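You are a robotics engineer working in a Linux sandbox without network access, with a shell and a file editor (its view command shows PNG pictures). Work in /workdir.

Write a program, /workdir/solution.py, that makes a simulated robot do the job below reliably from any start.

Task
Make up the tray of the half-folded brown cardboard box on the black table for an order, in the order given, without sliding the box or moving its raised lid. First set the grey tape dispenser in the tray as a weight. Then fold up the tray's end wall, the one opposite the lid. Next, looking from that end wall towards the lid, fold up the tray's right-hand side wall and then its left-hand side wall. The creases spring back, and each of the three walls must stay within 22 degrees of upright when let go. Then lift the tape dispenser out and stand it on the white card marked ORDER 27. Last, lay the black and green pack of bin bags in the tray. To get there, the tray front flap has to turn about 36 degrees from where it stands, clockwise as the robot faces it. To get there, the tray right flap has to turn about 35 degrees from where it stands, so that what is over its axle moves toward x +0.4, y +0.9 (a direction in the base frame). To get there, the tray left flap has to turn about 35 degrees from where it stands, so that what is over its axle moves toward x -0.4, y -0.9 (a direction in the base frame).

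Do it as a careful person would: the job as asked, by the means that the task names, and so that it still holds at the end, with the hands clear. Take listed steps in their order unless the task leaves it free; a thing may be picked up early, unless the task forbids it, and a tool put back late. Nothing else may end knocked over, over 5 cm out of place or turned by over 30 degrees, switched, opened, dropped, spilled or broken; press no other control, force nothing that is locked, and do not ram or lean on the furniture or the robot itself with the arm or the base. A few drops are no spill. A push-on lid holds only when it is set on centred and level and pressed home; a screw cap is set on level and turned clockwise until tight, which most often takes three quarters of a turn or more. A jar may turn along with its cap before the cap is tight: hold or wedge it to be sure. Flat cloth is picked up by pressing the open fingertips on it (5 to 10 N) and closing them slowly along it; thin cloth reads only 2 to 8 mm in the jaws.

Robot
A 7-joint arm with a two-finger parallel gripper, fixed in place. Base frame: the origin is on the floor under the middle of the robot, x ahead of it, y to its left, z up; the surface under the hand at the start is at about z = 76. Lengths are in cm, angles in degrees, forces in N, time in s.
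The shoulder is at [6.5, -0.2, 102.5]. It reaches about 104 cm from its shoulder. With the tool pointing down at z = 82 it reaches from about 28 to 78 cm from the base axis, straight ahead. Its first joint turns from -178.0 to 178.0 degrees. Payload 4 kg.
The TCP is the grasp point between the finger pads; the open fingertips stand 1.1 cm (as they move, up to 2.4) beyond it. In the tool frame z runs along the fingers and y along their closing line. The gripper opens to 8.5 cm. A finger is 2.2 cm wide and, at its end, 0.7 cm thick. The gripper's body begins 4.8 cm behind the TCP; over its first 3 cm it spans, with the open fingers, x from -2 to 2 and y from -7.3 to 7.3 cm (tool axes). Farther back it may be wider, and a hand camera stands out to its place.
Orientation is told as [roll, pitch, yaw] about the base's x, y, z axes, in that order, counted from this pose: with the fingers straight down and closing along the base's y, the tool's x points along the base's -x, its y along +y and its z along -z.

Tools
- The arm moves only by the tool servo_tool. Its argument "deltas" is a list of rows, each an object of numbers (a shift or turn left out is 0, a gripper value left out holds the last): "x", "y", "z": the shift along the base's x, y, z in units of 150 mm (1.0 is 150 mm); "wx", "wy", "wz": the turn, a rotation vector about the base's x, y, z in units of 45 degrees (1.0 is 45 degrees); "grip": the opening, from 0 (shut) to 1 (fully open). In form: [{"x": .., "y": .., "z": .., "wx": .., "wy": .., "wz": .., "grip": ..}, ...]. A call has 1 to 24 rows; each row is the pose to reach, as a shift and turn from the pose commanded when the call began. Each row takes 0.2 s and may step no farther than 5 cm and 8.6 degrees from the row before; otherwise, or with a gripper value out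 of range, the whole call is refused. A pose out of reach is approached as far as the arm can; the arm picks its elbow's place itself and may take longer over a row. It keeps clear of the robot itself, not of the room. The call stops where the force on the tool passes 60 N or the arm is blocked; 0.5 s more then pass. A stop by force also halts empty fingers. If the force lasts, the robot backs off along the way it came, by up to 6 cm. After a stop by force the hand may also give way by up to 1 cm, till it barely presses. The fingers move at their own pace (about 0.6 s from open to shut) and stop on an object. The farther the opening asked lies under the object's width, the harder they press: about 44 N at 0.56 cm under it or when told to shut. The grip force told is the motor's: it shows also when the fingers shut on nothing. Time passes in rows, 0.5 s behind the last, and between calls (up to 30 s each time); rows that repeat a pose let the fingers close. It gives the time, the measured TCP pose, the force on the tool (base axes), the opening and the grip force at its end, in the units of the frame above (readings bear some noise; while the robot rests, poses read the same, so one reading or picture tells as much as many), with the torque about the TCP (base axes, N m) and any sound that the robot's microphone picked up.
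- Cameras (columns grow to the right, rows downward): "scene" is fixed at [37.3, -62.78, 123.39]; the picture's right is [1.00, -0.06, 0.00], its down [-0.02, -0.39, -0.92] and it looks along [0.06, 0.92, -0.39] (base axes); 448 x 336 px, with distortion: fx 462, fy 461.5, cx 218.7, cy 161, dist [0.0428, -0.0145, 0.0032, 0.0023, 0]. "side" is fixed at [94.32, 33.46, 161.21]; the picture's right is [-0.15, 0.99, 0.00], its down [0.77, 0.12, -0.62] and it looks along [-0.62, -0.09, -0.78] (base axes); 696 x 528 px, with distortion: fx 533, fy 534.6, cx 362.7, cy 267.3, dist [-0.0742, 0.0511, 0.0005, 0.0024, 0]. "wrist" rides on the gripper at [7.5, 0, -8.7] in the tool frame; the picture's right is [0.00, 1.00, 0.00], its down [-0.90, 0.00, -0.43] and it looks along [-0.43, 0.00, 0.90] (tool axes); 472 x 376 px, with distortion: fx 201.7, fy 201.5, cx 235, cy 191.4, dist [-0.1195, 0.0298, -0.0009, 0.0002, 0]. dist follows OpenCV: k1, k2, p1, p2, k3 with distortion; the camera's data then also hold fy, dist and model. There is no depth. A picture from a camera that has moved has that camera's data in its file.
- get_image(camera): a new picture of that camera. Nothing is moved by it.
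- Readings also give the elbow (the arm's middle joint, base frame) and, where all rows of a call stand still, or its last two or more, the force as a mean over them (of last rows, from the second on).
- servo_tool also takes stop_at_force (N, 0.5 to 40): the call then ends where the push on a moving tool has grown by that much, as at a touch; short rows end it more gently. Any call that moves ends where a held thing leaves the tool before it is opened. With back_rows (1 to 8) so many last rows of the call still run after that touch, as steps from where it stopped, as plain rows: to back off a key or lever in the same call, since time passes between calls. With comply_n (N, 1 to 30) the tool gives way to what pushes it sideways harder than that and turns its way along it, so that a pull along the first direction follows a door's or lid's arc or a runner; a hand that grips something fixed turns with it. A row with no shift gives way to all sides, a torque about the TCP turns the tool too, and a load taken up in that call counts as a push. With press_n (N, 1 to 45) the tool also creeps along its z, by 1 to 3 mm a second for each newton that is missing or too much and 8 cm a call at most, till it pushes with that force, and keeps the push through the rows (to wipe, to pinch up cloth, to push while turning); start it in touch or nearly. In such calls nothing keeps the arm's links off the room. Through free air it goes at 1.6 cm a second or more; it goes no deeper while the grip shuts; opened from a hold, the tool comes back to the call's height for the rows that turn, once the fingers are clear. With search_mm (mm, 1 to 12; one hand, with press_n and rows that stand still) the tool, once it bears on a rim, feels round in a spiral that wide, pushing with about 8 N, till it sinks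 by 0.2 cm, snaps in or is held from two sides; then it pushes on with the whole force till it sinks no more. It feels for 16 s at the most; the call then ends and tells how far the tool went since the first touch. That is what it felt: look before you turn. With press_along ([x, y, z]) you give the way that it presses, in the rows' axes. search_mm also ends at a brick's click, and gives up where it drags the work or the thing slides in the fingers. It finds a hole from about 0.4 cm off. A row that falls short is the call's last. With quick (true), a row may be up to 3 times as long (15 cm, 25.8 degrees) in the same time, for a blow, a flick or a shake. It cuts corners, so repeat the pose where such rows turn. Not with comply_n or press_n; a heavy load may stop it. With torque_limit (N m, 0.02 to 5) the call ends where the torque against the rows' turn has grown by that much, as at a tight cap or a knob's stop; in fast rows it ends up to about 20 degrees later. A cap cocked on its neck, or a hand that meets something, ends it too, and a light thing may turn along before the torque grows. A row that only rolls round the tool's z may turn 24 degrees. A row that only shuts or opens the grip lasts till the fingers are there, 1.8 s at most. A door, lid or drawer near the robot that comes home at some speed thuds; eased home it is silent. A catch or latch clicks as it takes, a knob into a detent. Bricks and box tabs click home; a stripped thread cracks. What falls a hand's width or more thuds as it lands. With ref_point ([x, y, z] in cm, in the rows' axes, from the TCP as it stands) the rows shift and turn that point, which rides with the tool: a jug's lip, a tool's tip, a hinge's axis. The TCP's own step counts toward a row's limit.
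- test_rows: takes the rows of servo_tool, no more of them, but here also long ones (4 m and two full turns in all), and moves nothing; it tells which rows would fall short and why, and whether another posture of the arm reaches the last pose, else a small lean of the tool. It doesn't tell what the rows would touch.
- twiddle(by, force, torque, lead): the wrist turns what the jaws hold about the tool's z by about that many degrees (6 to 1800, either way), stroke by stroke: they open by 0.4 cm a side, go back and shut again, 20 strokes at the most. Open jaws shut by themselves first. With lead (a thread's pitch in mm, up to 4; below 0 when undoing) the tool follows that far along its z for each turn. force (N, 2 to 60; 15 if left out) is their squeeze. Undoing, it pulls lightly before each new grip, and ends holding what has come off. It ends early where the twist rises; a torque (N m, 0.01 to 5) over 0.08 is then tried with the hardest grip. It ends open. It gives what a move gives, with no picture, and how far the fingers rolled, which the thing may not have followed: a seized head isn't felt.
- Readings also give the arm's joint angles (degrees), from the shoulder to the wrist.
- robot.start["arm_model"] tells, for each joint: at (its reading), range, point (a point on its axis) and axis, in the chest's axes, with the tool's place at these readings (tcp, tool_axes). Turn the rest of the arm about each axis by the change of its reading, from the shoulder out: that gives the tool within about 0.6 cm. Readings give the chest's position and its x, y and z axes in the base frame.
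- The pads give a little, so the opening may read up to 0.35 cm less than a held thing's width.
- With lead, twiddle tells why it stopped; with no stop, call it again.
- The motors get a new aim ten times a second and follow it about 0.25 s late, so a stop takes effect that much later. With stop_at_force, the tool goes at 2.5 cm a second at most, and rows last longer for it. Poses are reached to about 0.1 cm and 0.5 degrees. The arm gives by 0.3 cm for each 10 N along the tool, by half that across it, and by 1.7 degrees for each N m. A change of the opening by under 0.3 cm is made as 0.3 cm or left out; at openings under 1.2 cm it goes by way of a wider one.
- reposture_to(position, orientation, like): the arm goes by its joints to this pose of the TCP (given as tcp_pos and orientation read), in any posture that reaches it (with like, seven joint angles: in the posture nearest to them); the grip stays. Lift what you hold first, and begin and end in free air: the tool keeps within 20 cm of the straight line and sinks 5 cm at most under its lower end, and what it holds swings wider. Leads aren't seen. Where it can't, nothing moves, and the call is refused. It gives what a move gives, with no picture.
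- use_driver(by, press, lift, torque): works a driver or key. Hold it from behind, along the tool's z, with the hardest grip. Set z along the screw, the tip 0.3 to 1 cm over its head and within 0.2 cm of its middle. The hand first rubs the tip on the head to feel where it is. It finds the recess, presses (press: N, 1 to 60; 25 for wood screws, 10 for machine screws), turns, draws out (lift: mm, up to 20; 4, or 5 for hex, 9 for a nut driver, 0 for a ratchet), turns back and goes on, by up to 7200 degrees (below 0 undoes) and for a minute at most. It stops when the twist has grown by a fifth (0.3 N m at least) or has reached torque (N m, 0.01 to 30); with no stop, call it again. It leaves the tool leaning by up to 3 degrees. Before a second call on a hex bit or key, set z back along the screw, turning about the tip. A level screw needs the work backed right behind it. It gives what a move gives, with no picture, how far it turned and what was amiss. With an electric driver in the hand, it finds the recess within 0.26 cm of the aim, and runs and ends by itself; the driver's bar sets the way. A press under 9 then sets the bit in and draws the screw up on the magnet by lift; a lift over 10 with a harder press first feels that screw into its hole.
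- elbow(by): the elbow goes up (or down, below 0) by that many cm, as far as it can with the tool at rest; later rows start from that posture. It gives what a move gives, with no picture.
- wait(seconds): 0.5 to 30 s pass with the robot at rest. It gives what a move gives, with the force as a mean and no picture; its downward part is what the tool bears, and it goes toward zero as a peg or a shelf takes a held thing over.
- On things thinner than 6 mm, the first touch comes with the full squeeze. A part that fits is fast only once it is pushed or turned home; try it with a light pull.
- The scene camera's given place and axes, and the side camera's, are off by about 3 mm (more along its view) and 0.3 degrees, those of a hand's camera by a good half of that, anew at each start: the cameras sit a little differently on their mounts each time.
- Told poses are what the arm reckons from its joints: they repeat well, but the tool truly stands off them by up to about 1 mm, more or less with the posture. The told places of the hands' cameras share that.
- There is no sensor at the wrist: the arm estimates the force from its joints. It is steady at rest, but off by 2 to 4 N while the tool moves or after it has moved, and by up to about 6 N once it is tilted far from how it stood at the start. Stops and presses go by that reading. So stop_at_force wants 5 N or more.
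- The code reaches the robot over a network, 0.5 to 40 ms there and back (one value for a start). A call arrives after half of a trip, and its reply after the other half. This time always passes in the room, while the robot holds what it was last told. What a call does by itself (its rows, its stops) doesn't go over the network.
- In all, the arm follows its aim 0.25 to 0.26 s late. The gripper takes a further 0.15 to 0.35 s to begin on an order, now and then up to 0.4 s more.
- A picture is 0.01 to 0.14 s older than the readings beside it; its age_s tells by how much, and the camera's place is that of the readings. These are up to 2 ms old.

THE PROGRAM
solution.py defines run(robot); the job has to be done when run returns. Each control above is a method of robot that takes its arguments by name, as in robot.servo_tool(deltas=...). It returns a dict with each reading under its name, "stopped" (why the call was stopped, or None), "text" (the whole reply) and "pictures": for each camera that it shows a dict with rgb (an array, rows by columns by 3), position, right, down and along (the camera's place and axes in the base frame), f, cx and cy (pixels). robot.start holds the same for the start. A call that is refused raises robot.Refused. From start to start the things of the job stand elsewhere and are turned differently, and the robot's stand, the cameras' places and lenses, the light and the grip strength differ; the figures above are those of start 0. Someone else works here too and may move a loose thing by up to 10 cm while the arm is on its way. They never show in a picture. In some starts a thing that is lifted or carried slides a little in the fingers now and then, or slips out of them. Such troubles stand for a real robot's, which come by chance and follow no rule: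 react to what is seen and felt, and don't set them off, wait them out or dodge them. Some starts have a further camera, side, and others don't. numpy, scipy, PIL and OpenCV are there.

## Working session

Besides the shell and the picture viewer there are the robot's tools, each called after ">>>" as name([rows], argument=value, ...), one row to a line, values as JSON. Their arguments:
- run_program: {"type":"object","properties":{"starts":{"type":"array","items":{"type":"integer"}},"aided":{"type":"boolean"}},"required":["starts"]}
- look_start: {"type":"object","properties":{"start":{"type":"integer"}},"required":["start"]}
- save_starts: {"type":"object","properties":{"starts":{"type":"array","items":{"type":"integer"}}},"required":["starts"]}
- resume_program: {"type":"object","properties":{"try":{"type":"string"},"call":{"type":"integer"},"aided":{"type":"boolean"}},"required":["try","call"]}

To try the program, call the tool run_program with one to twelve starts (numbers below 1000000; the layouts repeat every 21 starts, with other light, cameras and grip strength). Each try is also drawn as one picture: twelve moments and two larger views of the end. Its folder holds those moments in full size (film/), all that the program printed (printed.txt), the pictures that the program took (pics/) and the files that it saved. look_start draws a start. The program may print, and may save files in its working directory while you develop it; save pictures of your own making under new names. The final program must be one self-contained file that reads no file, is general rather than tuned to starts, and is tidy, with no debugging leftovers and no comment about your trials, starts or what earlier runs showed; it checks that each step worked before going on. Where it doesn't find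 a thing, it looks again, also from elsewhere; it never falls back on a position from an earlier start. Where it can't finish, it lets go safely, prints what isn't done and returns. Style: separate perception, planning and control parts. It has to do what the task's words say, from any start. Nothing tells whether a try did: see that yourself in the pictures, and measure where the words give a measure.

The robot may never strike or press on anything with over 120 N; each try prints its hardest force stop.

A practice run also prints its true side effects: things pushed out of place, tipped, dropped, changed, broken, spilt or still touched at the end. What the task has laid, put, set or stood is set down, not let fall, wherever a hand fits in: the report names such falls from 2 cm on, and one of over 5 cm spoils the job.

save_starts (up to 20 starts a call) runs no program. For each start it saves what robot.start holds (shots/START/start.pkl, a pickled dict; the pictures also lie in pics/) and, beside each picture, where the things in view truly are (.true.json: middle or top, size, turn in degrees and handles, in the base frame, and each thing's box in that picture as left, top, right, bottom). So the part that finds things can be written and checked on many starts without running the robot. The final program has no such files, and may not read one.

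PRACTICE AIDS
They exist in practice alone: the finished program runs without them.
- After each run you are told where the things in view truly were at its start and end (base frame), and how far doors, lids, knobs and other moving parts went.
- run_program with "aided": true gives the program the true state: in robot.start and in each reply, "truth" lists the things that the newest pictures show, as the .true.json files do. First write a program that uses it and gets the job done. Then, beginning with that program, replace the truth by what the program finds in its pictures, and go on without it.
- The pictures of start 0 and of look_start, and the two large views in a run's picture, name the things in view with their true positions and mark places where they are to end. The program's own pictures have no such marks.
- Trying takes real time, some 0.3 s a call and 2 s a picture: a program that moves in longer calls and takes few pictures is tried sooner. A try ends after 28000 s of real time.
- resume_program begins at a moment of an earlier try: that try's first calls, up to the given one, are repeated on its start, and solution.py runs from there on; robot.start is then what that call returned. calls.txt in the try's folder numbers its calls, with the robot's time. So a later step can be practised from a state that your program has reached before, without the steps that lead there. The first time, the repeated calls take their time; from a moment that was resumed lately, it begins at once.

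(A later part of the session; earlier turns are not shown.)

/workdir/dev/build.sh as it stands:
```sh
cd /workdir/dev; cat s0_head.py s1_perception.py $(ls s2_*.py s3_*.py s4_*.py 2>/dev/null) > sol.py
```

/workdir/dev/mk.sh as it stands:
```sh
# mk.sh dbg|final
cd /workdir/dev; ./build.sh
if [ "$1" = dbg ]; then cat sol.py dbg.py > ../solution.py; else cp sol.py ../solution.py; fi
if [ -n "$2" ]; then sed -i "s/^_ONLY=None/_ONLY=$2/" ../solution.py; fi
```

```bash
cd /workdir; cat runs/017_start16/log.txt | cut -c1-160 | sed -n 17,80p
```

```text
[405.0 #9]   mv [54.2, 27.6, 96.3, -24.9, 0.0, 0.0] 4.0  j [28, 38, -4, 69, 2, 74, 124]
[405.0 #10] p04 box 0.58 err -0.3 0.2 -0 h 20 1.1s
[409.6 #11]   mv [25.7, 59.9, 91.2, -129.1, 0.0, 0.0] 4.0  j [79, 51, 20, 52, -15, 79, -13]
[409.6 #12] p05 pack of b 0.72 err 0.1 -0.2 0 roll -75 tilt 56 h 15 1.1s
[415.4 #13]   mv [25.6, 59.9, 83.2, -130.0, 0.0, 0.0] 0.5 8.0 j [80, 55, 20, 60, -18, 67, -11]
[415.4 #14] p06 pack of b 0.70 err 0.1 0.2 -1 roll -60 tilt 56 h 7 1.2s
[417.5 #15]   mv [25.3, 60.2, 83.2, -130.8, 0.0, 0.0] 0.5 8.0 j [80, 55, 20, 60, -18, 68, -12]
[419.8 #16]   mv [25.3, 60.2, 79.0, -130.8, 0.0, 0.0] 0.5 8.0 j [81, 58, 19, 61, -18, 63, -13]
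[419.8 #17] p07 pack of b 0.64 err 0.1 0.4 -3 roll -60 tilt 56 h 3 1.3s
[424.7 #19] INHAND roll o [ 0.1 -0.1 -0.6] tilt 55 gap 5.29 at [25.2 60.1 87.4]
[424.7 #19]   mv [25.3, 60.2, 88.0, -130.8, 0.0, 0.0] 1.5  j [80, 53, 20, 56, -16, 74, -14]
[426.4 #20]   mv [36.5, 51.6, 88.1, -167.9, -0.1, 0.0] 4.0  j [73, 49, 29, 66, -23, 70, -33]
[428.5 #21]   mv [55.7, 27.0, 88.2, -205.2, 0.0, 0.0] 4.0  j [47, 46, 36, 75, -28, 68, -34]
[428.5 #22] p08 box 0.56 err -0.1 0.2 0 h 12 1.2s
[434.2 #23] stop stopped in row 20: the force on the tool changed by as much as was ask [55.74, 26.92, 79.25] F [0.2, -0.1, 0.0]
[434.2 #23]   mv [55.7, 27.0, 78.2, -205.2, 0.0, 0.0] 0.5 6.0 j [46, 52, 34, 80, -32, 56, -31]
[435.2 #24] stop stopped in row 3: the force on the tool changed by as much as was aske [55.79, 26.99, 79.26] F [-0.4, -0.7, -1.6]
[435.2 #24]   mv [55.7, 27.0, 78.2, -205.2, 0.0, 0.0] 0.5 6.0 j [46, 53, 34, 80, -32, 56, -31]
[437.6 #26]   mv [55.7, 27.0, 83.4, -205.2, 0.0, 0.0] 1.5  j [46, 49, 35, 78, -30, 62, -32]
[438.9 #27]   mv [55.7, 27.0, 91.4, -205.2, 0.0, 0.0] 2.5  j [47, 44, 36, 72, -26, 72, -36]
[444.9 #29]   mv [54.2, 27.7, 97.7, -24.9, 0.0, 0.0] 4.0  j [27, 37, -6, 68, 3, 76, 123]
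[444.9 #30] p09 pack of b 0.79 err 0.1 0.2 1 roll -60 tilt 56 h 22 1.8s
[444.9 #30] p09 box 0.58 err -0.2 0.3 0 h 22 1.0s
[448.9 #31]   mv [56.9, 29.3, 89.4, -24.3, -12.0, 0.0] 4.0  j [32, 54, -3, 51, 9, 86, 120]
[453.6 #32]   mv [56.1, 27.4, 79.6, -24.3, -12.0, 0.0] 0.5 8.0 j [31, 57, -2, 63, 8, 70, 120]
[455.9 #34]   mv [56.1, 27.4, 80.0, -24.3, -12.0, 0.0] 1.0  j [31, 56, -2, 63, 8, 71, 120]
[457.0 #35]   mv [55.9, 27.1, 80.0, -24.3, 6.0, 0.0] 1.0  j [22, 47, -9, 84, 4, 44, 126]
[458.1 #36] MOVED roll o [55.8 27.1 78.7] -> [55.9 27.3 79.2] -25.0 18 tcp [55.84, 26.87, 80.06]
[458.1 #36]   mv [55.8, 26.9, 80.0, -24.3, 24.0, 0.0] 1.0  j [3, 46, -24, 100, -2, 20, 140]
[458.8 #37]   mv [55.8, 26.9, 79.7, -24.3, 24.0, 0.0] 1.0  j [4, 46, -23, 100, -2, 19, 139]
[460.1 #38] MOVED roll o [55.9 27.3 79.2] -> [55.7 26.6 78.8] -25.0 2 tcp [55.76, 26.88, 79.62]
[462.0 #39]   mv [54.1, 23.2, 88.8, -24.3, 24.0, 0.0] 1.5  j [-3, 34, -27, 102, -5, 31, 142]
[463.5 #40]   mv [54.0, 27.8, 97.8, -24.9, 0.0, 0.0] 4.0  j [24, 37, -12, 67, 8, 77, 120]
[463.5 #41] p10 pack of b 0.78 err -0.0 -0.1 0 roll 0 tilt 2 h 22 1.6s
[463.5 #41] p10 box 0.57 err -0.2 0.3 -0 h 22 0.9s
[466.7 #42]   mv [54.0, 27.8, 97.7, -25.1, 0.0, 0.0] 4.0  j [24, 37, -12, 67, 7, 76, 120]
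[466.7 #43] p11 box 0.54 err -0.3 0.3 -1 h 22 1.1s
[466.7 #43] WALL (0,) [81.0, 87.5, 88.5] [78.9, 90.0, 86.7]
[469.3 #44]   mv [54.0, 27.8, 99.6, -24.8, 0.1, 0.4] 0.5 15.0 j [23, 37, -12, 65, 7, 79, 120]
[473.2 #45]   mv [42.4, 20.9, 114.0, -150.1, 0.0, 20.0] 4.0  j [30, 0, 0, 93, 0, 67, 0]
```

View /workdir/runs/017_start16/film.png

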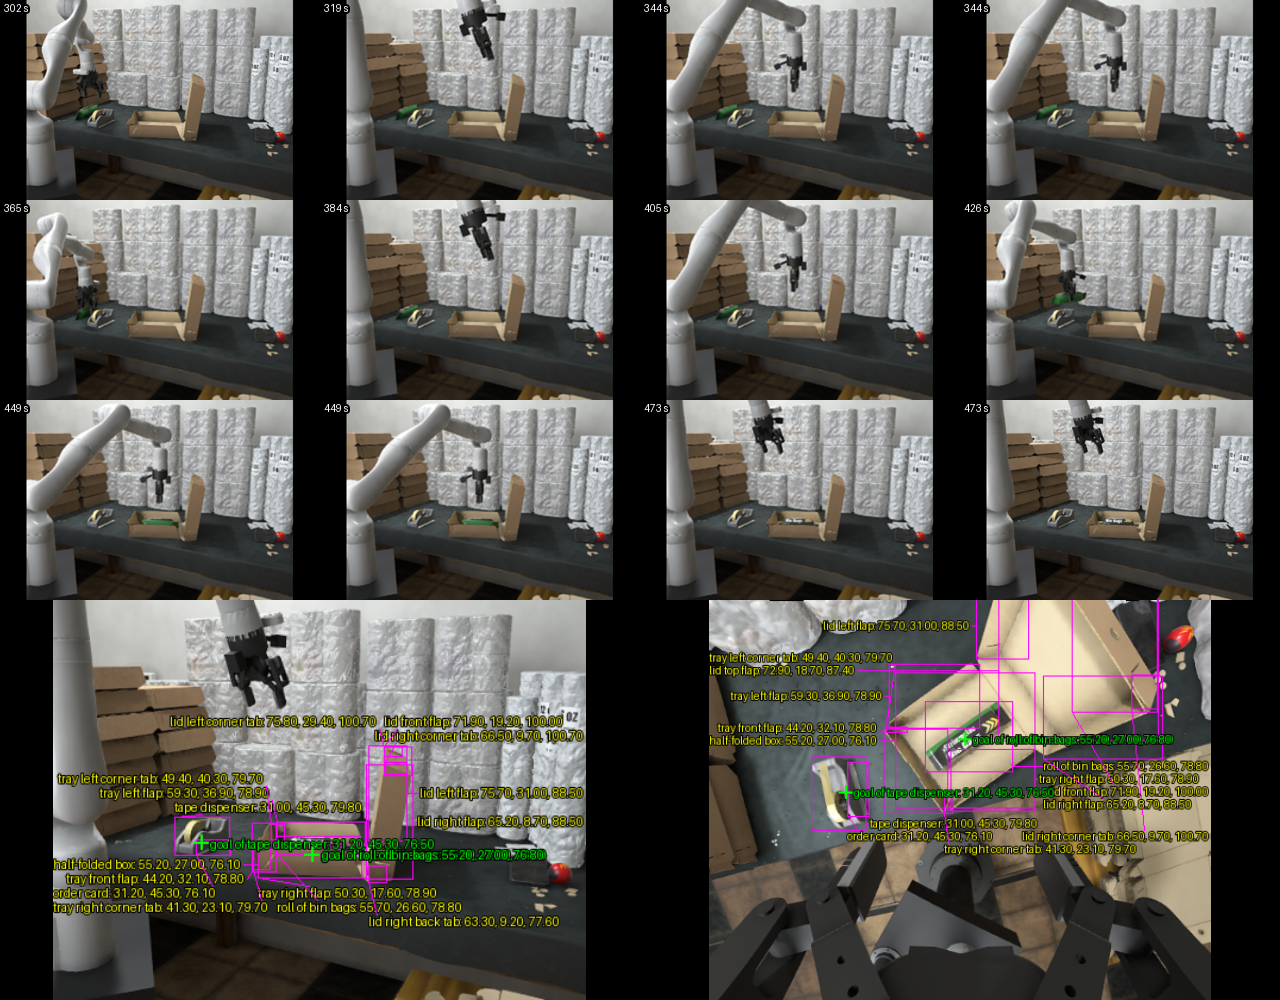

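```bash
cd /workdir; bash dev/mk.sh dbg; grep -n "_ONLY=" solution.py
```

```text
1379:_ONLY=None
```

>>> run_program(starts=[21,22,25,26,28,34,38,37], aided=true)

```text
start 21: the program ran to its end; ended at 242 s after 110 calls; force stops 0; side effects: none; picture: runs/018_start21/film.png
truly, at the start (base frame, cm): tape dispenser middle [64.3, -0.7, 79.6], turned 45.0 degrees; half-folded box middle [44.5, 23.4, 76.1], turned -25.0 degrees; tray front flap middle [32.5, 29.0, 78.4], turned to 54.0 degrees (shut 90.0, open 0.0); tray right flap middle [38.9, 12.5, 78.4], turned to 55.0 degrees (shut 90.0, open 0.0); tray left flap middle [49.2, 34.6, 78.4], turned to 55.0 degrees (shut 90.0, open 0.0); order card middle [20.5, 41.7, 76.1], turned 45.0 degrees; roll of bin bags middle [22.7, 62.2, 78.6], turned 45.0 degrees; lid front flap middle [61.2, 15.6, 100.0], turned to 74.0 degrees (shut 74.0, open 0.0); lid left corner tab middle [65.1, 25.8, 100.7], turned to 85.4 degrees (shut 85.0, open 0.0); lid right corner tab middle [55.9, 6.1, 100.7], turned to 85.4 degrees (shut 85.0, open 0.0); lid left flap middle [65.0, 27.4, 88.5], turned to 73.0 degrees (shut 73.0, open 0.0); lid top flap middle [62.3, 15.1, 87.4], turned to 82.0 degrees (shut 82.0, open 0.0); lid right flap middle [54.6, 5.1, 88.5], turned to 73.0 degrees (shut 73.0, open 0.0); tray left corner tab middle [37.8, 38.6, 79.7], turned to 64.0 degrees (shut 90.0, open 0.0); lid back flap middle [57.9, 17.1, 76.1], turned to -0.0 degrees (shut 98.0, open 0.0); lid left back tab middle [63.4, 28.6, 77.6], turned to 87.7 degrees (shut 88.0, open 0.0)
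truly, at the end (base frame, cm): tape dispenser middle [20.5, 41.8, 79.8], turned 45.0 degrees; half-folded box middle [44.6, 23.4, 76.1], turned -25.0 degrees; tray front flap middle [33.5, 28.5, 78.8], turned to 79.2 degrees (shut 90.0, open 0.0); tray right flap middle [39.6, 13.9, 78.9], turned to 88.4 degrees (shut 90.0, open 0.0); tray left flap middle [48.7, 33.3, 78.9], turned to 86.9 degrees (shut 90.0, open 0.0); order card middle [20.5, 41.7, 76.1], turned 45.0 degrees; roll of bin bags middle [44.8, 23.1, 78.8], turned -26.0 degrees; lid front flap middle [61.2, 15.6, 100.0], turned to 74.0 degrees (shut 74.0, open 0.0); lid right corner tab middle [55.9, 6.1, 100.7], turned to 85.4 degrees (shut 85.0, open 0.0); lid left corner tab middle [65.1, 25.8, 100.7], turned to 85.4 degrees (shut 85.0, open 0.0); lid right flap middle [54.6, 5.2, 88.5], turned to 73.0 degrees (shut 73.0, open 0.0); lid top flap middle [62.3, 15.1, 87.4], turned to 82.0 degrees (shut 82.0, open 0.0); lid left flap middle [65.0, 27.4, 88.5], turned to 73.0 degrees (shut 73.0, open 0.0); tray right corner tab middle [30.6, 19.4, 79.7], turned to 120.0 degrees (shut 90.0, open 0.0); tray left corner tab middle [38.7, 36.7, 79.7], turned to 117.5 degrees (shut 90.0, open 0.0); lid back flap middle [58.0, 17.1, 76.1], turned to -0.0 degrees (shut 98.0, open 0.0)
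truly, parts that move: tray front flap turns from 90 (shut) to 0 (open) degrees: 54 at the start, 53.9 to 101.4 on the way, 79.2 at the end; tray right flap turns from 90 (shut) to 0 (open) degrees: 55 at the start, 54.9 to 106.3 on the way, 88.4 at the end; tray left flap turns from 90 (shut) to 0 (open) degrees: 55 at the start, 54.9 to 104.8 on the way, 86.9 at the end; lid front flap turns from 74 (shut) to 0 (open) degrees: 74 at the start, 74 to 74 on the way, 74 at the end; lid left corner tab turns from 85 (shut) to 0 (open) degrees: 85.4 at the start, 85.4 to 85.4 on the way, 85.4 at the end; lid right corner tab turns from 85 (shut) to 0 (open) degrees: 85.4 at the start, 85.4 to 85.4 on the way, 85.4 at the end; lid left flap turns from 73 (shut) to 0 (open) degrees: 73 at the start, 73 to 73 on the way, 73 at the end; lid top flap turns from 82 (shut) to 0 (open) degrees: 82 at the start, 82 to 82 on the way, 82 at the end
Done.

start 22: the program ran to its end; ended at 258 s after 109 calls; force stops 0; side effects: none; picture: runs/018_start22/film.png
truly, at the start (base frame, cm): tape dispenser middle [75.0, 2.9, 79.6], turned 45.0 degrees; half-folded box middle [55.1, 26.9, 76.1], turned -25.0 degrees; tray front flap middle [43.1, 32.5, 78.4], turned to 54.0 degrees (shut 90.0, open 0.0); tray right flap middle [49.5, 16.1, 78.4], turned to 55.0 degrees (shut 90.0, open 0.0); tray left flap middle [59.8, 38.1, 78.4], turned to 55.0 degrees (shut 90.0, open 0.0); order card middle [31.1, 45.3, 76.1], turned 45.0 degrees; roll of bin bags middle [33.3, 65.7, 78.6], turned 45.0 degrees; lid right corner tab middle [66.5, 9.6, 100.7], turned to 85.4 degrees (shut 85.0, open 0.0); tray right corner tab middle [39.4, 22.6, 79.8], turned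 to 81.0 degrees (shut 90.0, open 0.0); lid front flap middle [71.8, 19.1, 100.0], turned to 74.0 degrees (shut 74.0, open 0.0); lid right flap middle [65.2, 8.7, 88.5], turned to 73.0 degrees (shut 73.0, open 0.0); lid left corner tab middle [75.7, 29.4, 100.7], turned to 85.4 degrees (shut 85.0, open 0.0); tray left corner tab middle [48.4, 42.1, 79.7], turned to 64.0 degrees (shut 90.0, open 0.0); lid top flap middle [72.9, 18.6, 87.4], turned to 82.0 degrees (shut 82.0, open 0.0); lid right back tab middle [63.2, 9.1, 77.6], turned to 87.7 degrees (shut 88.0, open 0.0); lid left flap middle [75.6, 30.9, 88.5], turned to 73.0 degrees (shut 73.0, open 0.0)
truly, at the end (base frame, cm): tape dispenser middle [30.6, 45.0, 79.8], turned -135.0 degrees; half-folded box middle [55.1, 26.8, 76.1], turned -25.0 degrees; tray front flap middle [44.0, 32.0, 78.8], turned to 78.0 degrees (shut 90.0, open 0.0); tray right flap middle [50.2, 17.3, 78.9], turned to 87.4 degrees (shut 90.0, open 0.0); tray left flap middle [59.2, 36.7, 78.9], turned to 87.7 degrees (shut 90.0, open 0.0); order card middle [31.1, 45.2, 76.1], turned 45.0 degrees; roll of bin bags middle [55.1, 26.9, 78.8], turned -25.0 degrees; lid right corner tab middle [66.5, 9.5, 100.7], turned to 85.4 degrees (shut 85.0, open 0.0); lid front flap middle [71.8, 19.1, 100.0], turned to 74.0 degrees (shut 74.0, open 0.0); tray right corner tab middle [41.1, 22.8, 79.8], turned to 116.6 degrees (shut 90.0, open 0.0); lid right flap middle [65.2, 8.6, 88.5], turned to 73.0 degrees (shut 73.0, open 0.0); lid left corner tab middle [75.6, 29.3, 100.7], turned to 85.4 degrees (shut 85.0, open 0.0); tray left corner tab middle [49.2, 40.1, 79.8], turned to 117.2 degrees (shut 90.0, open 0.0); lid top flap middle [72.8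, 18.6, 87.4], turned to 82.0 degrees (shut 82.0, open 0.0); lid left flap middle [75.5, 30.9, 88.5], turned to 73.0 degrees (shut 73.0, open 0.0); lid right back tab middle [63.2, 9.0, 77.6], turned to 87.7 degrees (shut 88.0, open 0.0)
truly, parts that move: tray front flap turns from 90 (shut) to 0 (open) degrees: 54 at the start, 53.9 to 99.7 on the way, 78 at the end; tray right flap turns from 90 (shut) to 0 (open) degrees: 55 at the start, 54.9 to 105 on the way, 87.4 at the end; tray left flap turns from 90 (shut) to 0 (open) degrees: 55 at the start, 54.9 to 105.3 on the way, 87.7 at the end; lid right corner tab turns from 85 (shut) to 0 (open) degrees: 85.4 at the start, 85.4 to 85.4 on the way, 85.4 at the end; tray right corner tab turns from 90 (shut) to 0 (open) degrees: 81 at the start, 81 to 133.4 on the way, 116.6 at the end; lid front flap turns from 74 (shut) to 0 (open) degrees: 74 at the start, 74 to 74 on the way, 74 at the end; lid right flap turns from 73 (shut) to 0 (open) degrees: 73 at the start, 73 to 73 on the way, 73 at the end; lid left corner tab turns from 85 (shut) to 0 (open) degrees: 85.4 at the start, 85.4 to 85.4 on the way, 85.4 at the end
Done.

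start 25: the program ran to its end; ended at 246 s after 110 calls; force stops 0; side effects: none; picture: runs/018_start25/film.png
truly, at the start (base frame, cm): tape dispenser middle [71.4, 6.4, 79.6], turned 45.0 degrees; half-folded box middle [51.6, 30.4, 76.1], turned -25.0 degrees; tray front flap middle [39.6, 36.0, 78.4], turned to 54.0 degrees (shut 90.0, open 0.0); tray right flap middle [46.0, 19.6, 78.4], turned to 55.0 degrees (shut 90.0, open 0.0); tray left flap middle [56.3, 41.7, 78.4], turned to 55.0 degrees (shut 90.0, open 0.0); order card middle [27.6, 48.8, 76.1], turned 45.0 degrees; roll of bin bags middle [29.7, 69.2, 78.6], turned 45.0 degrees; tray right corner tab middle [35.9, 26.1, 79.8], turned to 81.0 degrees (shut 90.0, open 0.0); tray left corner tab middle [44.9, 45.7, 79.7], turned to 64.0 degrees (shut 90.0, open 0.0); box lid middle [1.9, 78.5, 106.5], turned to -0.0 degrees (shut 0.0, open 98.0); takeaway box middle [1.6, 78.2, 104.6], turned -138.0 degrees; box lid middle [1.7, 79.0, 100.1], turned to -0.0 degrees (shut 0.0, open 98.0); takeaway box middle [1.3, 78.7, 98.2], turned -139.0 degrees; box lid middle [0.9, 79.6, 93.6], turned to -0.0 degrees (shut 0.0, open 98.0); takeaway box middle [-0.3, 79.8, 111.1], turned -139.0 degrees; box lid middle [0.0, 80.0, 112.9], turned to -0.0 degrees (shut 0.0, open 98.0)
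truly, at the end (base frame, cm): tape dispenser middle [27.7, 49.0, 79.8], turned -135.0 degrees; half-folded box middle [51.6, 30.4, 76.1], turned -25.0 degrees; tray front flap middle [40.6, 35.6, 78.8], turned to 80.1 degrees (shut 90.0, open 0.0); tray right flap middle [46.7, 21.0, 78.9], turned to 89.4 degrees (shut 90.0, open 0.0); tray left flap middle [55.7, 40.4, 78.9], turned to 85.5 degrees (shut 90.0, open 0.0); order card middle [27.6, 48.8, 76.1], turned 45.0 degrees; roll of bin bags middle [52.0, 30.5, 78.8], turned -25.0 degrees; lid right corner tab middle [62.9, 13.1, 100.7], turned to 85.4 degrees (shut 85.0, open 0.0); lid front flap middle [68.3, 22.7, 100.0], turned to 74.0 degrees (shut 74.0, open 0.0); tray right corner tab middle [37.7, 26.5, 79.7], turned to 122.2 degrees (shut 90.0, open 0.0); lid right flap middle [61.7, 12.2, 88.5], turned to 73.0 degrees (shut 73.0, open 0.0); lid left corner tab middle [72.1, 32.9, 100.7], turned to 85.4 degrees (shut 85.0, open 0.0); lid top flap middle [69.3, 22.2, 87.4], turned to 82.0 degrees (shut 82.0, open 0.0); tray left corner tab middle [45.9, 43.7, 79.7], turned to 115.1 degrees (shut 90.0, open 0.0); lid left flap middle [72.0, 34.4, 88.5], turned to 73.0 degrees (shut 73.0, open 0.0); lid right back tab middle [59.7, 12.6, 77.6], turned to 87.7 degrees (shut 88.0, open 0.0)
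truly, parts that move: tray front flap turns from 90 (shut) to 0 (open) degrees: 54 at the start, 53.9 to 101.8 on the way, 80.1 at the end; tray right flap turns from 90 (shut) to 0 (open) degrees: 55 at the start, 54.9 to 107.1 on the way, 89.4 at the end; tray left flap turns from 90 (shut) to 0 (open) degrees: 55 at the start, 54.9 to 103.3 on the way, 85.5 at the end; tray right corner tab turns from 90 (shut) to 0 (open) degrees: 81 at the start, 81 to 138.9 on the way, 122.2 at the end; tray left corner tab turns from 90 (shut) to 0 (open) degrees: 64 at the start, 64 to 132.9 on the way, 115.1 at the end; box lid turns from 0 (shut) to 98 (open) degrees: -0 at the start, -0 to -0 on the way, -0 at the end; box lid turns from 0 (shut) to 98 (open) degrees: -0 at the start, -0 to -0 on the way, -0 at the end; box lid turns from 0 (shut) to 98 (open) degrees: -0 at the start, -0 to -0 on the way, -0 at the end
Done.

start 26: the program ran to its end; ended at 251 s after 110 calls; force stops 0; side effects: none; picture: runs/018_start26/film.png
truly, at the start (base frame, cm): tape dispenser middle [71.4, 6.4, 79.6], turned 45.0 degrees; half-folded box middle [51.6, 30.4, 76.1], turned -25.0 degrees; tray front flap middle [39.6, 36.0, 78.4], turned to 54.0 degrees (shut 90.0, open 0.0); tray right flap middle [46.0, 19.6, 78.4], turned to 55.0 degrees (shut 90.0, open 0.0); tray left flap middle [56.3, 41.7, 78.4], turned to 55.0 degrees (shut 90.0, open 0.0); order card middle [27.6, 48.8, 76.1], turned 45.0 degrees; roll of bin bags middle [29.7, 69.2, 78.6], turned 45.0 degrees; lid right corner tab middle [62.9, 13.1, 100.7], turned to 85.4 degrees (shut 85.0, open 0.0); lid front flap middle [68.3, 22.7, 100.0], turned to 74.0 degrees (shut 74.0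, open 0.0); tray right corner tab middle [35.9, 26.1, 79.8], turned to 81.0 degrees (shut 90.0, open 0.0); lid left corner tab middle [72.1, 32.9, 100.7], turned to 85.4 degrees (shut 85.0, open 0.0); lid right flap middle [61.7, 12.2, 88.5], turned to 73.0 degrees (shut 73.0, open 0.0); lid top flap middle [69.3, 22.2, 87.4], turned to 82.0 degrees (shut 82.0, open 0.0); tray left corner tab middle [44.9, 45.7, 79.7], turned to 64.0 degrees (shut 90.0, open 0.0); lid left flap middle [72.0, 34.4, 88.5], turned to 73.0 degrees (shut 73.0, open 0.0); lid right back tab middle [59.7, 12.6, 77.6], turned to 87.7 degrees (shut 88.0, open 0.0)
truly, at the end (base frame, cm): tape dispenser middle [28.0, 48.9, 79.8], turned -135.0 degrees; half-folded box middle [51.6, 30.4, 76.1], turned -25.0 degrees; tray front flap middle [40.7, 35.5, 78.9], turned to 81.8 degrees (shut 90.0, open 0.0); tray right flap middle [46.6, 20.8, 78.9], turned to 86.2 degrees (shut 90.0, open 0.0); tray left flap middle [55.6, 40.2, 78.9], turned to 90.6 degrees (shut 90.0, open 0.0); order card middle [27.6, 48.8, 76.1], turned 45.0 degrees; roll of bin bags middle [51.6, 30.3, 78.8], turned -25.0 degrees; lid right corner tab middle [62.9, 13.1, 100.7], turned to 85.4 degrees (shut 85.0, open 0.0); lid front flap middle [68.2, 22.6, 100.0], turned to 74.0 degrees (shut 74.0, open 0.0); tray right corner tab middle [37.8, 26.3, 79.7], turned to 118.9 degrees (shut 90.0, open 0.0); lid right flap middle [61.7, 12.2, 88.5], turned to 73.0 degrees (shut 73.0, open 0.0); lid left corner tab middle [72.1, 32.9, 100.7], turned to 85.4 degrees (shut 85.0, open 0.0); lid top flap middle [69.3, 22.1, 87.4], turned to 82.0 degrees (shut 82.0, open 0.0); tray left corner tab middle [45.7, 43.5, 79.7],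 turned to 126.3 degrees (shut 90.0, open 0.0); lid left flap middle [72.0, 34.4, 88.5], turned to 73.0 degrees (shut 73.0, open 0.0); lid right back tab middle [59.7, 12.6, 77.6], turned to 87.7 degrees (shut 88.0, open 0.0)
truly, parts that move: tray front flap turns from 90 (shut) to 0 (open) degrees: 54 at the start, 53.9 to 103.9 on the way, 81.8 at the end; tray right flap turns from 90 (shut) to 0 (open) degrees: 55 at the start, 54.9 to 104.1 on the way, 86.2 at the end; tray left flap turns from 90 (shut) to 0 (open) degrees: 55 at the start, 54.9 to 108.4 on the way, 90.6 at the end; lid right corner tab turns from 85 (shut) to 0 (open) degrees: 85.4 at the start, 85.4 to 85.4 on the way, 85.4 at the end; lid front flap turns from 74 (shut) to 0 (open) degrees: 74 at the start, 74 to 74 on the way, 74 at the end; tray right corner tab turns from 90 (shut) to 0 (open) degrees: 81 at the start, 81 to 136.6 on the way, 118.9 at the end; lid left corner tab turns from 85 (shut) to 0 (open) degrees: 85.4 at the start, 85.4 to 85.4 on the way, 85.4 at the end; lid right flap turns from 73 (shut) to 0 (open) degrees: 73 at the start, 73 to 73 on the way, 73 at the end
Done.

start 28: the program ran to its end; ended at 370 s after 165 calls; force stops 0; side effects: order card tipped; order card was pushed out of place; picture: runs/018_start28/film.png
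truly, at the start (base frame, cm): tape dispenser middle [82.0, 2.9, 79.6], turned 45.0 degrees; half-folded box middle [62.2, 26.9, 76.1], turned -25.0 degrees; tray front flap middle [50.2, 32.5, 78.4], turned to 54.0 degrees (shut 90.0, open 0.0); tray right flap middle [56.6, 16.1, 78.4], turned to 55.0 degrees (shut 90.0, open 0.0); tray left flap middle [66.9, 38.2, 78.4], turned to 55.0 degrees (shut 90.0, open 0.0); order card middle [38.2, 45.3, 76.1], turned 45.0 degrees; roll of bin bags middle [40.4, 65.7, 78.6], turned 45.0 degrees; lid right corner tab middle [73.5, 9.6, 100.7], turned to 85.4 degrees (shut 85.0, open 0.0); lid right flap middle [72.3, 8.7, 88.5], turned to 73.0 degrees (shut 73.0, open 0.0); tray right corner tab middle [46.5, 22.6, 79.8], turned to 81.0 degrees (shut 90.0, open 0.0); lid front flap middle [78.9, 19.1, 100.0], turned to 74.0 degrees (shut 74.0, open 0.0); lid right back tab middle [70.3, 9.1, 77.6], turned to 87.7 degrees (shut 88.0, open 0.0); lid top flap middle [79.9, 18.6, 87.4], turned to 82.0 degrees (shut 82.0, open 0.0); lid back flap middle [75.6, 20.7, 76.1], turned to -0.0 degrees (shut 98.0, open 0.0); lid left corner tab middle [82.7, 29.4, 100.7], turned to 85.4 degrees (shut 85.0, open 0.0); lid left flap middle [82.6, 30.9, 88.5], turned to 73.0 degrees (shut 73.0, open 0.0)
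truly, at the end (base frame, cm): tape dispenser middle [28.5, 50.8, 79.8], turned -42.0 degrees; half-folded box middle [62.0, 27.0, 76.1], turned -25.0 degrees; tray front flap middle [49.0, 33.2, 76.8], turned to 15.6 degrees (shut 90.0, open 0.0); tray right flap middle [56.9, 17.4, 78.9], turned to 84.6 degrees (shut 90.0, open 0.0); tray left flap middle [66.1, 36.8, 78.9], turned to 90.4 degrees (shut 90.0, open 0.0); order card middle [28.6, 51.1, 76.1], turned 139.0 degrees; roll of bin bags middle [62.5, 26.6, 78.8], turned -25.0 degrees; lid right corner tab middle [73.2, 9.7, 100.7], turned to 85.4 degrees (shut 85.0, open 0.0); tray right corner tab middle [44.7, 24.5, 78.4], turned to 113.8 degrees (shut 90.0, open 0.0); lid front flap middle [78.6, 19.2, 100.0], turned to 74.0 degrees (shut 74.0, open 0.0); lid right flap middle [72.0, 8.7, 88.5], turned to 73.0 degrees (shut 73.0, open 0.0); lid left corner tab middle [82.5, 29.4, 100.7], turned to 85.4 degrees (shut 85.0, open 0.0); tray left corner tab middle [52.8, 41.8, 78.3], turned to 122.0 degrees (shut 90.0, open 0.0); lid top flap middle [79.7, 18.7, 87.4], turned to 82.0 degrees (shut 82.0, open 0.0)
truly, parts that move: tray front flap turns from 90 (shut) to 0 (open) degrees: 54 at the start, -0.1 to 100.1 on the way, 15.6 at the end; tray right flap turns from 90 (shut) to 0 (open) degrees: 55 at the start, 54.9 to 103 on the way, 84.6 at the end; tray left flap turns from 90 (shut) to 0 (open) degrees: 55 at the start, 54.9 to 108.6 on the way, 90.4 at the end; lid right corner tab turns from 85 (shut) to 0 (open) degrees: 85.4 at the start, 85.4 to 85.4 on the way, 85.4 at the end; lid right flap turns from 73 (shut) to 0 (open) degrees: 73 at the start, 73 to 73 on the way, 73 at the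 end; tray right corner tab turns from 90 (shut) to 0 (open) degrees: 81 at the start, 81 to 132.3 on the way, 113.8 at the end; lid front flap turns from 74 (shut) to 0 (open) degrees: 74 at the start, 74 to 74 on the way, 74 at the end; lid right back tab turns from 88 (shut) to 0 (open) degrees: 87.7 at the start, 87.7 to 87.7 on the way, 87.7 at the end
Trying again: the tape dispenser is not where it was.
Trying again: the thing slipped out of the fingers.
Trying again: the thing slipped out of the fingers.
Done.

start 34: the program ran to its end; ended at 244 s after 109 calls; force stops 0; side effects: none; picture: runs/018_start34/film.png
truly, at the start (base frame, cm): tape dispenser middle [67.9, -4.2, 79.6], turned 45.0 degrees; half-folded box middle [48.1, 19.8, 76.1], turned -25.0 degrees; tray front flap middle [36.0, 25.4, 78.4], turned to 54.0 degrees (shut 90.0, open 0.0); tray right flap middle [42.5, 9.0, 78.4], turned to 55.0 degrees (shut 90.0, open 0.0); tray left flap middle [52.8, 31.1, 78.4], turned to 55.0 degrees (shut 90.0, open 0.0); order card middle [24.0, 38.2, 76.1], turned 45.0 degrees; roll of bin bags middle [26.2, 58.6, 78.6], turned 45.0 degrees; lid right corner tab middle [59.4, 2.5, 100.7], turned to 85.4 degrees (shut 85.0, open 0.0); lid front flap middle [64.7, 12.1, 100.0], turned to 74.0 degrees (shut 74.0, open 0.0); lid right flap middle [58.1, 1.6, 88.5], turned to 73.0 degrees (shut 73.0, open 0.0); lid left corner tab middle [68.6, 22.3, 100.7], turned to 85.4 degrees (shut 85.0, open 0.0); lid top flap middle [65.8, 11.6, 87.4], turned to 82.0 degrees (shut 82.0, open 0.0); tray right corner tab middle [32.4, 15.5, 79.8], turned to 81.0 degrees (shut 90.0, open 0.0); lid left flap middle [68.5, 23.8, 88.5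], turned to 73.0 degrees (shut 73.0, open 0.0); lid right back tab middle [56.2, 2.0, 77.6], turned to 87.7 degrees (shut 88.0, open 0.0); lid back flap middle [61.5, 13.6, 76.1], turned to -0.0 degrees (shut 98.0, open 0.0)
truly, at the end (base frame, cm): tape dispenser middle [24.1, 38.2, 79.8], turned -134.0 degrees; half-folded box middle [48.1, 19.8, 76.1], turned -25.0 degrees; tray front flap middle [37.1, 24.9, 78.9], turned to 80.8 degrees (shut 90.0, open 0.0); tray right flap middle [43.1, 10.2, 78.9], turned to 85.6 degrees (shut 90.0, open 0.0); tray left flap middle [52.1, 29.6, 78.9], turned to 89.6 degrees (shut 90.0, open 0.0); order card middle [24.1, 38.2, 76.1], turned 45.0 degrees; roll of bin bags middle [48.2, 19.6, 78.8], turned -25.0 degrees; lid front flap middle [64.7, 12.0, 100.0], turned to 74.0 degrees (shut 74.0, open 0.0); lid right corner tab middle [59.4, 2.5, 100.7], turned to 85.4 degrees (shut 85.0, open 0.0); lid left corner tab middle [68.6, 22.2, 100.7], turned to 85.4 degrees (shut 85.0, open 0.0); lid right flap middle [58.1, 1.5, 88.5], turned to 73.0 degrees (shut 73.0, open 0.0); lid top flap middle [65.8, 11.5, 87.4], turned to 82.0 degrees (shut 82.0, open 0.0); tray right corner tab middle [34.2, 15.7, 79.7], turned to 117.3 degrees (shut 90.0, open 0.0); lid left flap middle [68.5, 23.8, 88.5], turned to 73.0 degrees (shut 73.0, open 0.0); tray left corner tab middle [42.2, 32.9, 79.7], turned to 123.8 degrees (shut 90.0, open 0.0); lid right back tab middle [56.2, 2.0, 77.6], turned to 87.7 degrees (shut 88.0, open 0.0)
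truly, parts that move: tray front flap turns from 90 (shut) to 0 (open) degrees: 54 at the start, 53.9 to 103 on the way, 80.8 at the end; tray right flap turns from 90 (shut) to 0 (open) degrees: 55 at the start, 54.9 to 103.5 on the way, 85.6 at the end; tray left flap turns from 90 (shut) to 0 (open) degrees: 55 at the start, 54.9 to 107.3 on the way, 89.6 at the end; lid right corner tab turns from 85 (shut) to 0 (open) degrees: 85.4 at the start, 85.4 to 85.4 on the way, 85.4 at the end; lid front flap turns from 74 (shut) to 0 (open) degrees: 74 at the start, 74 to 74 on the way, 74 at the end; lid right flap turns from 73 (shut) to 0 (open) degrees: 73 at the start, 73 to 73 on the way, 73 at the end; lid left corner tab turns from 85 (shut) to 0 (open) degrees: 85.4 at the start, 85.4 to 85.4 on the way, 85.4 at the end; lid top flap turns from 82 (shut) to 0 (open) degrees: 82 at the start, 82 to 82 on the way, 82 at the end
Done.

start 38: the program ran to its end; ended at 263 s after 120 calls; force stops 0; side effects: none; picture: runs/018_start38/film.png
truly, at the start (base frame, cm): tape dispenser middle [60.8, 2.8, 79.6], turned 45.0 degrees; half-folded box middle [41.0, 26.9, 76.1], turned -25.0 degrees; tray front flap middle [29.0, 32.5, 78.4], turned to 54.0 degrees (shut 90.0, open 0.0); tray right flap middle [35.4, 16.0, 78.4], turned to 55.0 degrees (shut 90.0, open 0.0); tray left flap middle [45.7, 38.1, 78.4], turned to 55.0 degrees (shut 90.0, open 0.0); order card middle [17.0, 45.3, 76.1], turned 45.0 degrees; roll of bin bags middle [19.2, 65.7, 78.6], turned 45.0 degrees; tray left corner tab middle [34.3, 42.1, 79.7], turned to 64.0 degrees (shut 90.0, open 0.0); tray right corner tab middle [25.3, 22.6, 79.8], turned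 to 81.0 degrees (shut 90.0, open 0.0); kitchen roll pack middle [56.1, 63.6, 106.0], turned -46.0 degrees; kitchen roll pack middle [41.4, 77.5, 86.0], turned -40.0 degrees; cardboard disc middle [36.3, 73.9, 76.1], turned -45.0 degrees; lid left corner tab middle [61.5, 29.3, 100.7], turned to 85.4 degrees (shut 85.0, open 0.0); kitchen roll pack middle [57.1, 63.0, 86.0], turned -46.0 degrees; lid left flap middle [61.4, 30.9, 88.5], turned to 73.0 degrees (shut 73.0, open 0.0); lid front flap middle [57.7, 19.1, 100.0], turned to 74.0 degrees (shut 74.0, open 0.0)
truly, at the end (base frame, cm): tape dispenser middle [16.8, 45.8, 79.8], turned 44.0 degrees; half-folded box middle [41.0, 26.8, 76.1], turned -25.0 degrees; tray front flap middle [29.9, 32.0, 78.8], turned to 78.6 degrees (shut 90.0, open 0.0); tray right flap middle [36.0, 17.3, 78.9], turned to 87.8 degrees (shut 90.0, open 0.0); tray left flap middle [45.0, 36.5, 78.9], turned to 92.9 degrees (shut 90.0, open 0.0); order card middle [17.0, 45.3, 76.1], turned 45.0 degrees; roll of bin bags middle [40.8, 26.5, 78.8], turned -25.0 degrees; lid front flap middle [57.7, 19.1, 100.0], turned to 74.0 degrees (shut 74.0, open 0.0); lid right corner tab middle [52.3, 9.5, 100.7], turned to 85.4 degrees (shut 85.0, open 0.0); lid left corner tab middle [61.5, 29.3, 100.7], turned to 85.4 degrees (shut 85.0, open 0.0); lid right flap middle [51.1, 8.6, 88.5], turned to 73.0 degrees (shut 73.0, open 0.0); lid top flap middle [58.7, 18.6, 87.4], turned to 82.0 degrees (shut 82.0, open 0.0); lid left flap middle [61.4, 30.9, 88.5], turned to 73.0 degrees (shut 73.0, open 0.0); tray right corner tab middle [27.1, 22.8, 79.7], turned to 118.4 degrees (shut 90.0, open 0.0); tray left corner tab middle [34.9, 40.0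, 79.7], turned to 126.0 degrees (shut 90.0, open 0.0); lid back flap middle [54.4, 20.6, 76.1], turned to -0.0 degrees (shut 98.0, open 0.0)
truly, parts that move: tray front flap turns from 90 (shut) to 0 (open) degrees: 54 at the start, 53.9 to 100.9 on the way, 78.6 at the end; tray right flap turns from 90 (shut) to 0 (open) degrees: 55 at the start, 54.9 to 105.6 on the way, 87.8 at the end; tray left flap turns from 90 (shut) to 0 (open) degrees: 55 at the start, 54.9 to 110.6 on the way, 92.9 at the end; tray left corner tab turns from 90 (shut) to 0 (open) degrees: 64 at the start, 64 to 143.8 on the way, 126 at the end; tray right corner tab turns from 90 (shut) to 0 (open) degrees: 81 at the start, 81 to 135.7 on the way, 118.4 at the end; lid left corner tab turns from 85 (shut) to 0 (open) degrees: 85.4 at the start, 85.4 to 85.4 on the way, 85.4 at the end; lid left flap turns from 73 (shut) to 0 (open) degrees: 73 at the start, 73 to 73 on the way, 73 at the end; lid front flap turns from 74 (shut) to 0 (open) degrees: 74 at the start, 74 to 74 on the way, 74 at the end
Done.

start 37: the program ran to its end; ended at 260 s after 110 calls; force stops 0; side effects: none; picture: runs/018_start37/film.png
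truly, at the start (base frame, cm): tape dispenser middle [75.0, 2.9, 79.6], turned 45.0 degrees; half-folded box middle [55.1, 26.9, 76.1], turned -25.0 degrees; tray front flap middle [43.1, 32.5, 78.4], turned to 54.0 degrees (shut 90.0, open 0.0); tray right flap middle [49.5, 16.1, 78.4], turned to 55.0 degrees (shut 90.0, open 0.0); tray left flap middle [59.8, 38.1, 78.4], turned to 55.0 degrees (shut 90.0, open 0.0); order card middle [31.1, 45.3, 76.1], turned 45.0 degrees; roll of bin bags middle [33.3, 65.7, 78.6], turned 45.0 degrees; lid right corner tab middle [66.5, 9.6, 100.7], turned to 85.4 degrees (shut 85.0, open 0.0); lid right flap middle [65.2, 8.7, 88.5], turned to 73.0 degrees (shut 73.0, open 0.0); lid right back tab middle [63.2, 9.1, 77.6], turned to 87.7 degrees (shut 88.0, open 0.0); lid front flap middle [71.8, 19.1, 100.0], turned to 74.0 degrees (shut 74.0, open 0.0); lid top flap middle [72.9, 18.6, 87.4], turned to 82.0 degrees (shut 82.0, open 0.0); tray right corner tab middle [39.4, 22.6, 79.8], turned to 81.0 degrees (shut 90.0, open 0.0); lid back flap middle [68.5, 20.7, 76.1], turned to -0.0 degrees (shut 98.0, open 0.0); tray right corner tab middle [72.0, -19.0, 64.5], turned to -0.1 degrees (shut 90.0, open 0.0); tray right flap middle [61.1, -28.6, 64.3], turned to 16.5 degrees (shut 90.0, open 0.0)
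truly, at the end (base frame, cm): tape dispenser middle [30.9, 45.0, 79.8], turned -135.0 degrees; half-folded box middle [55.2, 26.9, 76.1], turned -25.0 degrees; tray front flap middle [44.2, 32.0, 78.9], turned to 80.6 degrees (shut 90.0, open 0.0); tray right flap middle [50.2, 17.5, 78.9], turned to 89.3 degrees (shut 90.0, open 0.0); tray left flap middle [59.2, 36.8, 78.9], turned to 87.4 degrees (shut 90.0, open 0.0); order card middle [31.1, 45.2, 76.1], turned 45.0 degrees; roll of bin bags middle [55.2, 27.0, 78.8], turned -26.0 degrees; lid right corner tab middle [66.5, 9.6, 100.7], turned to 85.4 degrees (shut 85.0, open 0.0); lid front flap middle [71.8, 19.1, 100.0], turned to 74.0 degrees (shut 74.0, open 0.0); tray right corner tab middle [41.3, 22.9, 79.7], turned to 122.4 degrees (shut 90.0, open 0.0); lid right flap middle [65.2, 8.7, 88.5], turned to 73.0 degrees (shut 73.0, open 0.0); lid left corner tab middle [75.7, 29.4, 100.7], turned to 85.4 degrees (shut 85.0, open 0.0); tray left corner tab middle [49.3, 40.1, 79.7], turned to 120.0 degrees (shut 90.0, open 0.0); lid top flap middle [72.9, 18.6, 87.4], turned to 82.0 degrees (shut 82.0, open 0.0); lid left flap middle [75.6, 30.9, 88.5], turned to 73.0 degrees (shut 73.0, open 0.0); lid right back tab middle [63.2, 9.1, 77.6], turned to 87.7 degrees (shut 88.0, open 0.0)
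truly, parts that move: tray front flap turns from 90 (shut) to 0 (open) degrees: 54 at the start, 53.9 to 102.8 on the way, 80.6 at the end; tray right flap turns from 90 (shut) to 0 (open) degrees: 55 at the start, 55 to 55 on the way, 55 at the end; tray left flap turns from 90 (shut) to 0 (open) degrees: 55 at the start, 54.9 to 105.2 on the way, 87.4 at the end; lid right corner tab turns from 85 (shut) to 0 (open) degrees: 85.4 at the start, 85.4 to 85.4 on the way, 85.4 at the end; lid right flap turns from 73 (shut) to 0 (open) degrees: 73 at the start, 73 to 73 on the way, 73 at the end; lid right back tab turns from 88 (shut) to 0 (open) degrees: 87.7 at the start, 87.7 to 87.7 on the way, 87.7 at the end; lid front flap turns from 74 (shut) to 0 (open) degrees: 74 at the start, 74 to 74 on the way, 74 at the end; lid top flap turns from 82 (shut) to 0 (open) degrees: 82 at the start, 82 to 82 on the way, 82 at the end
Done.
```

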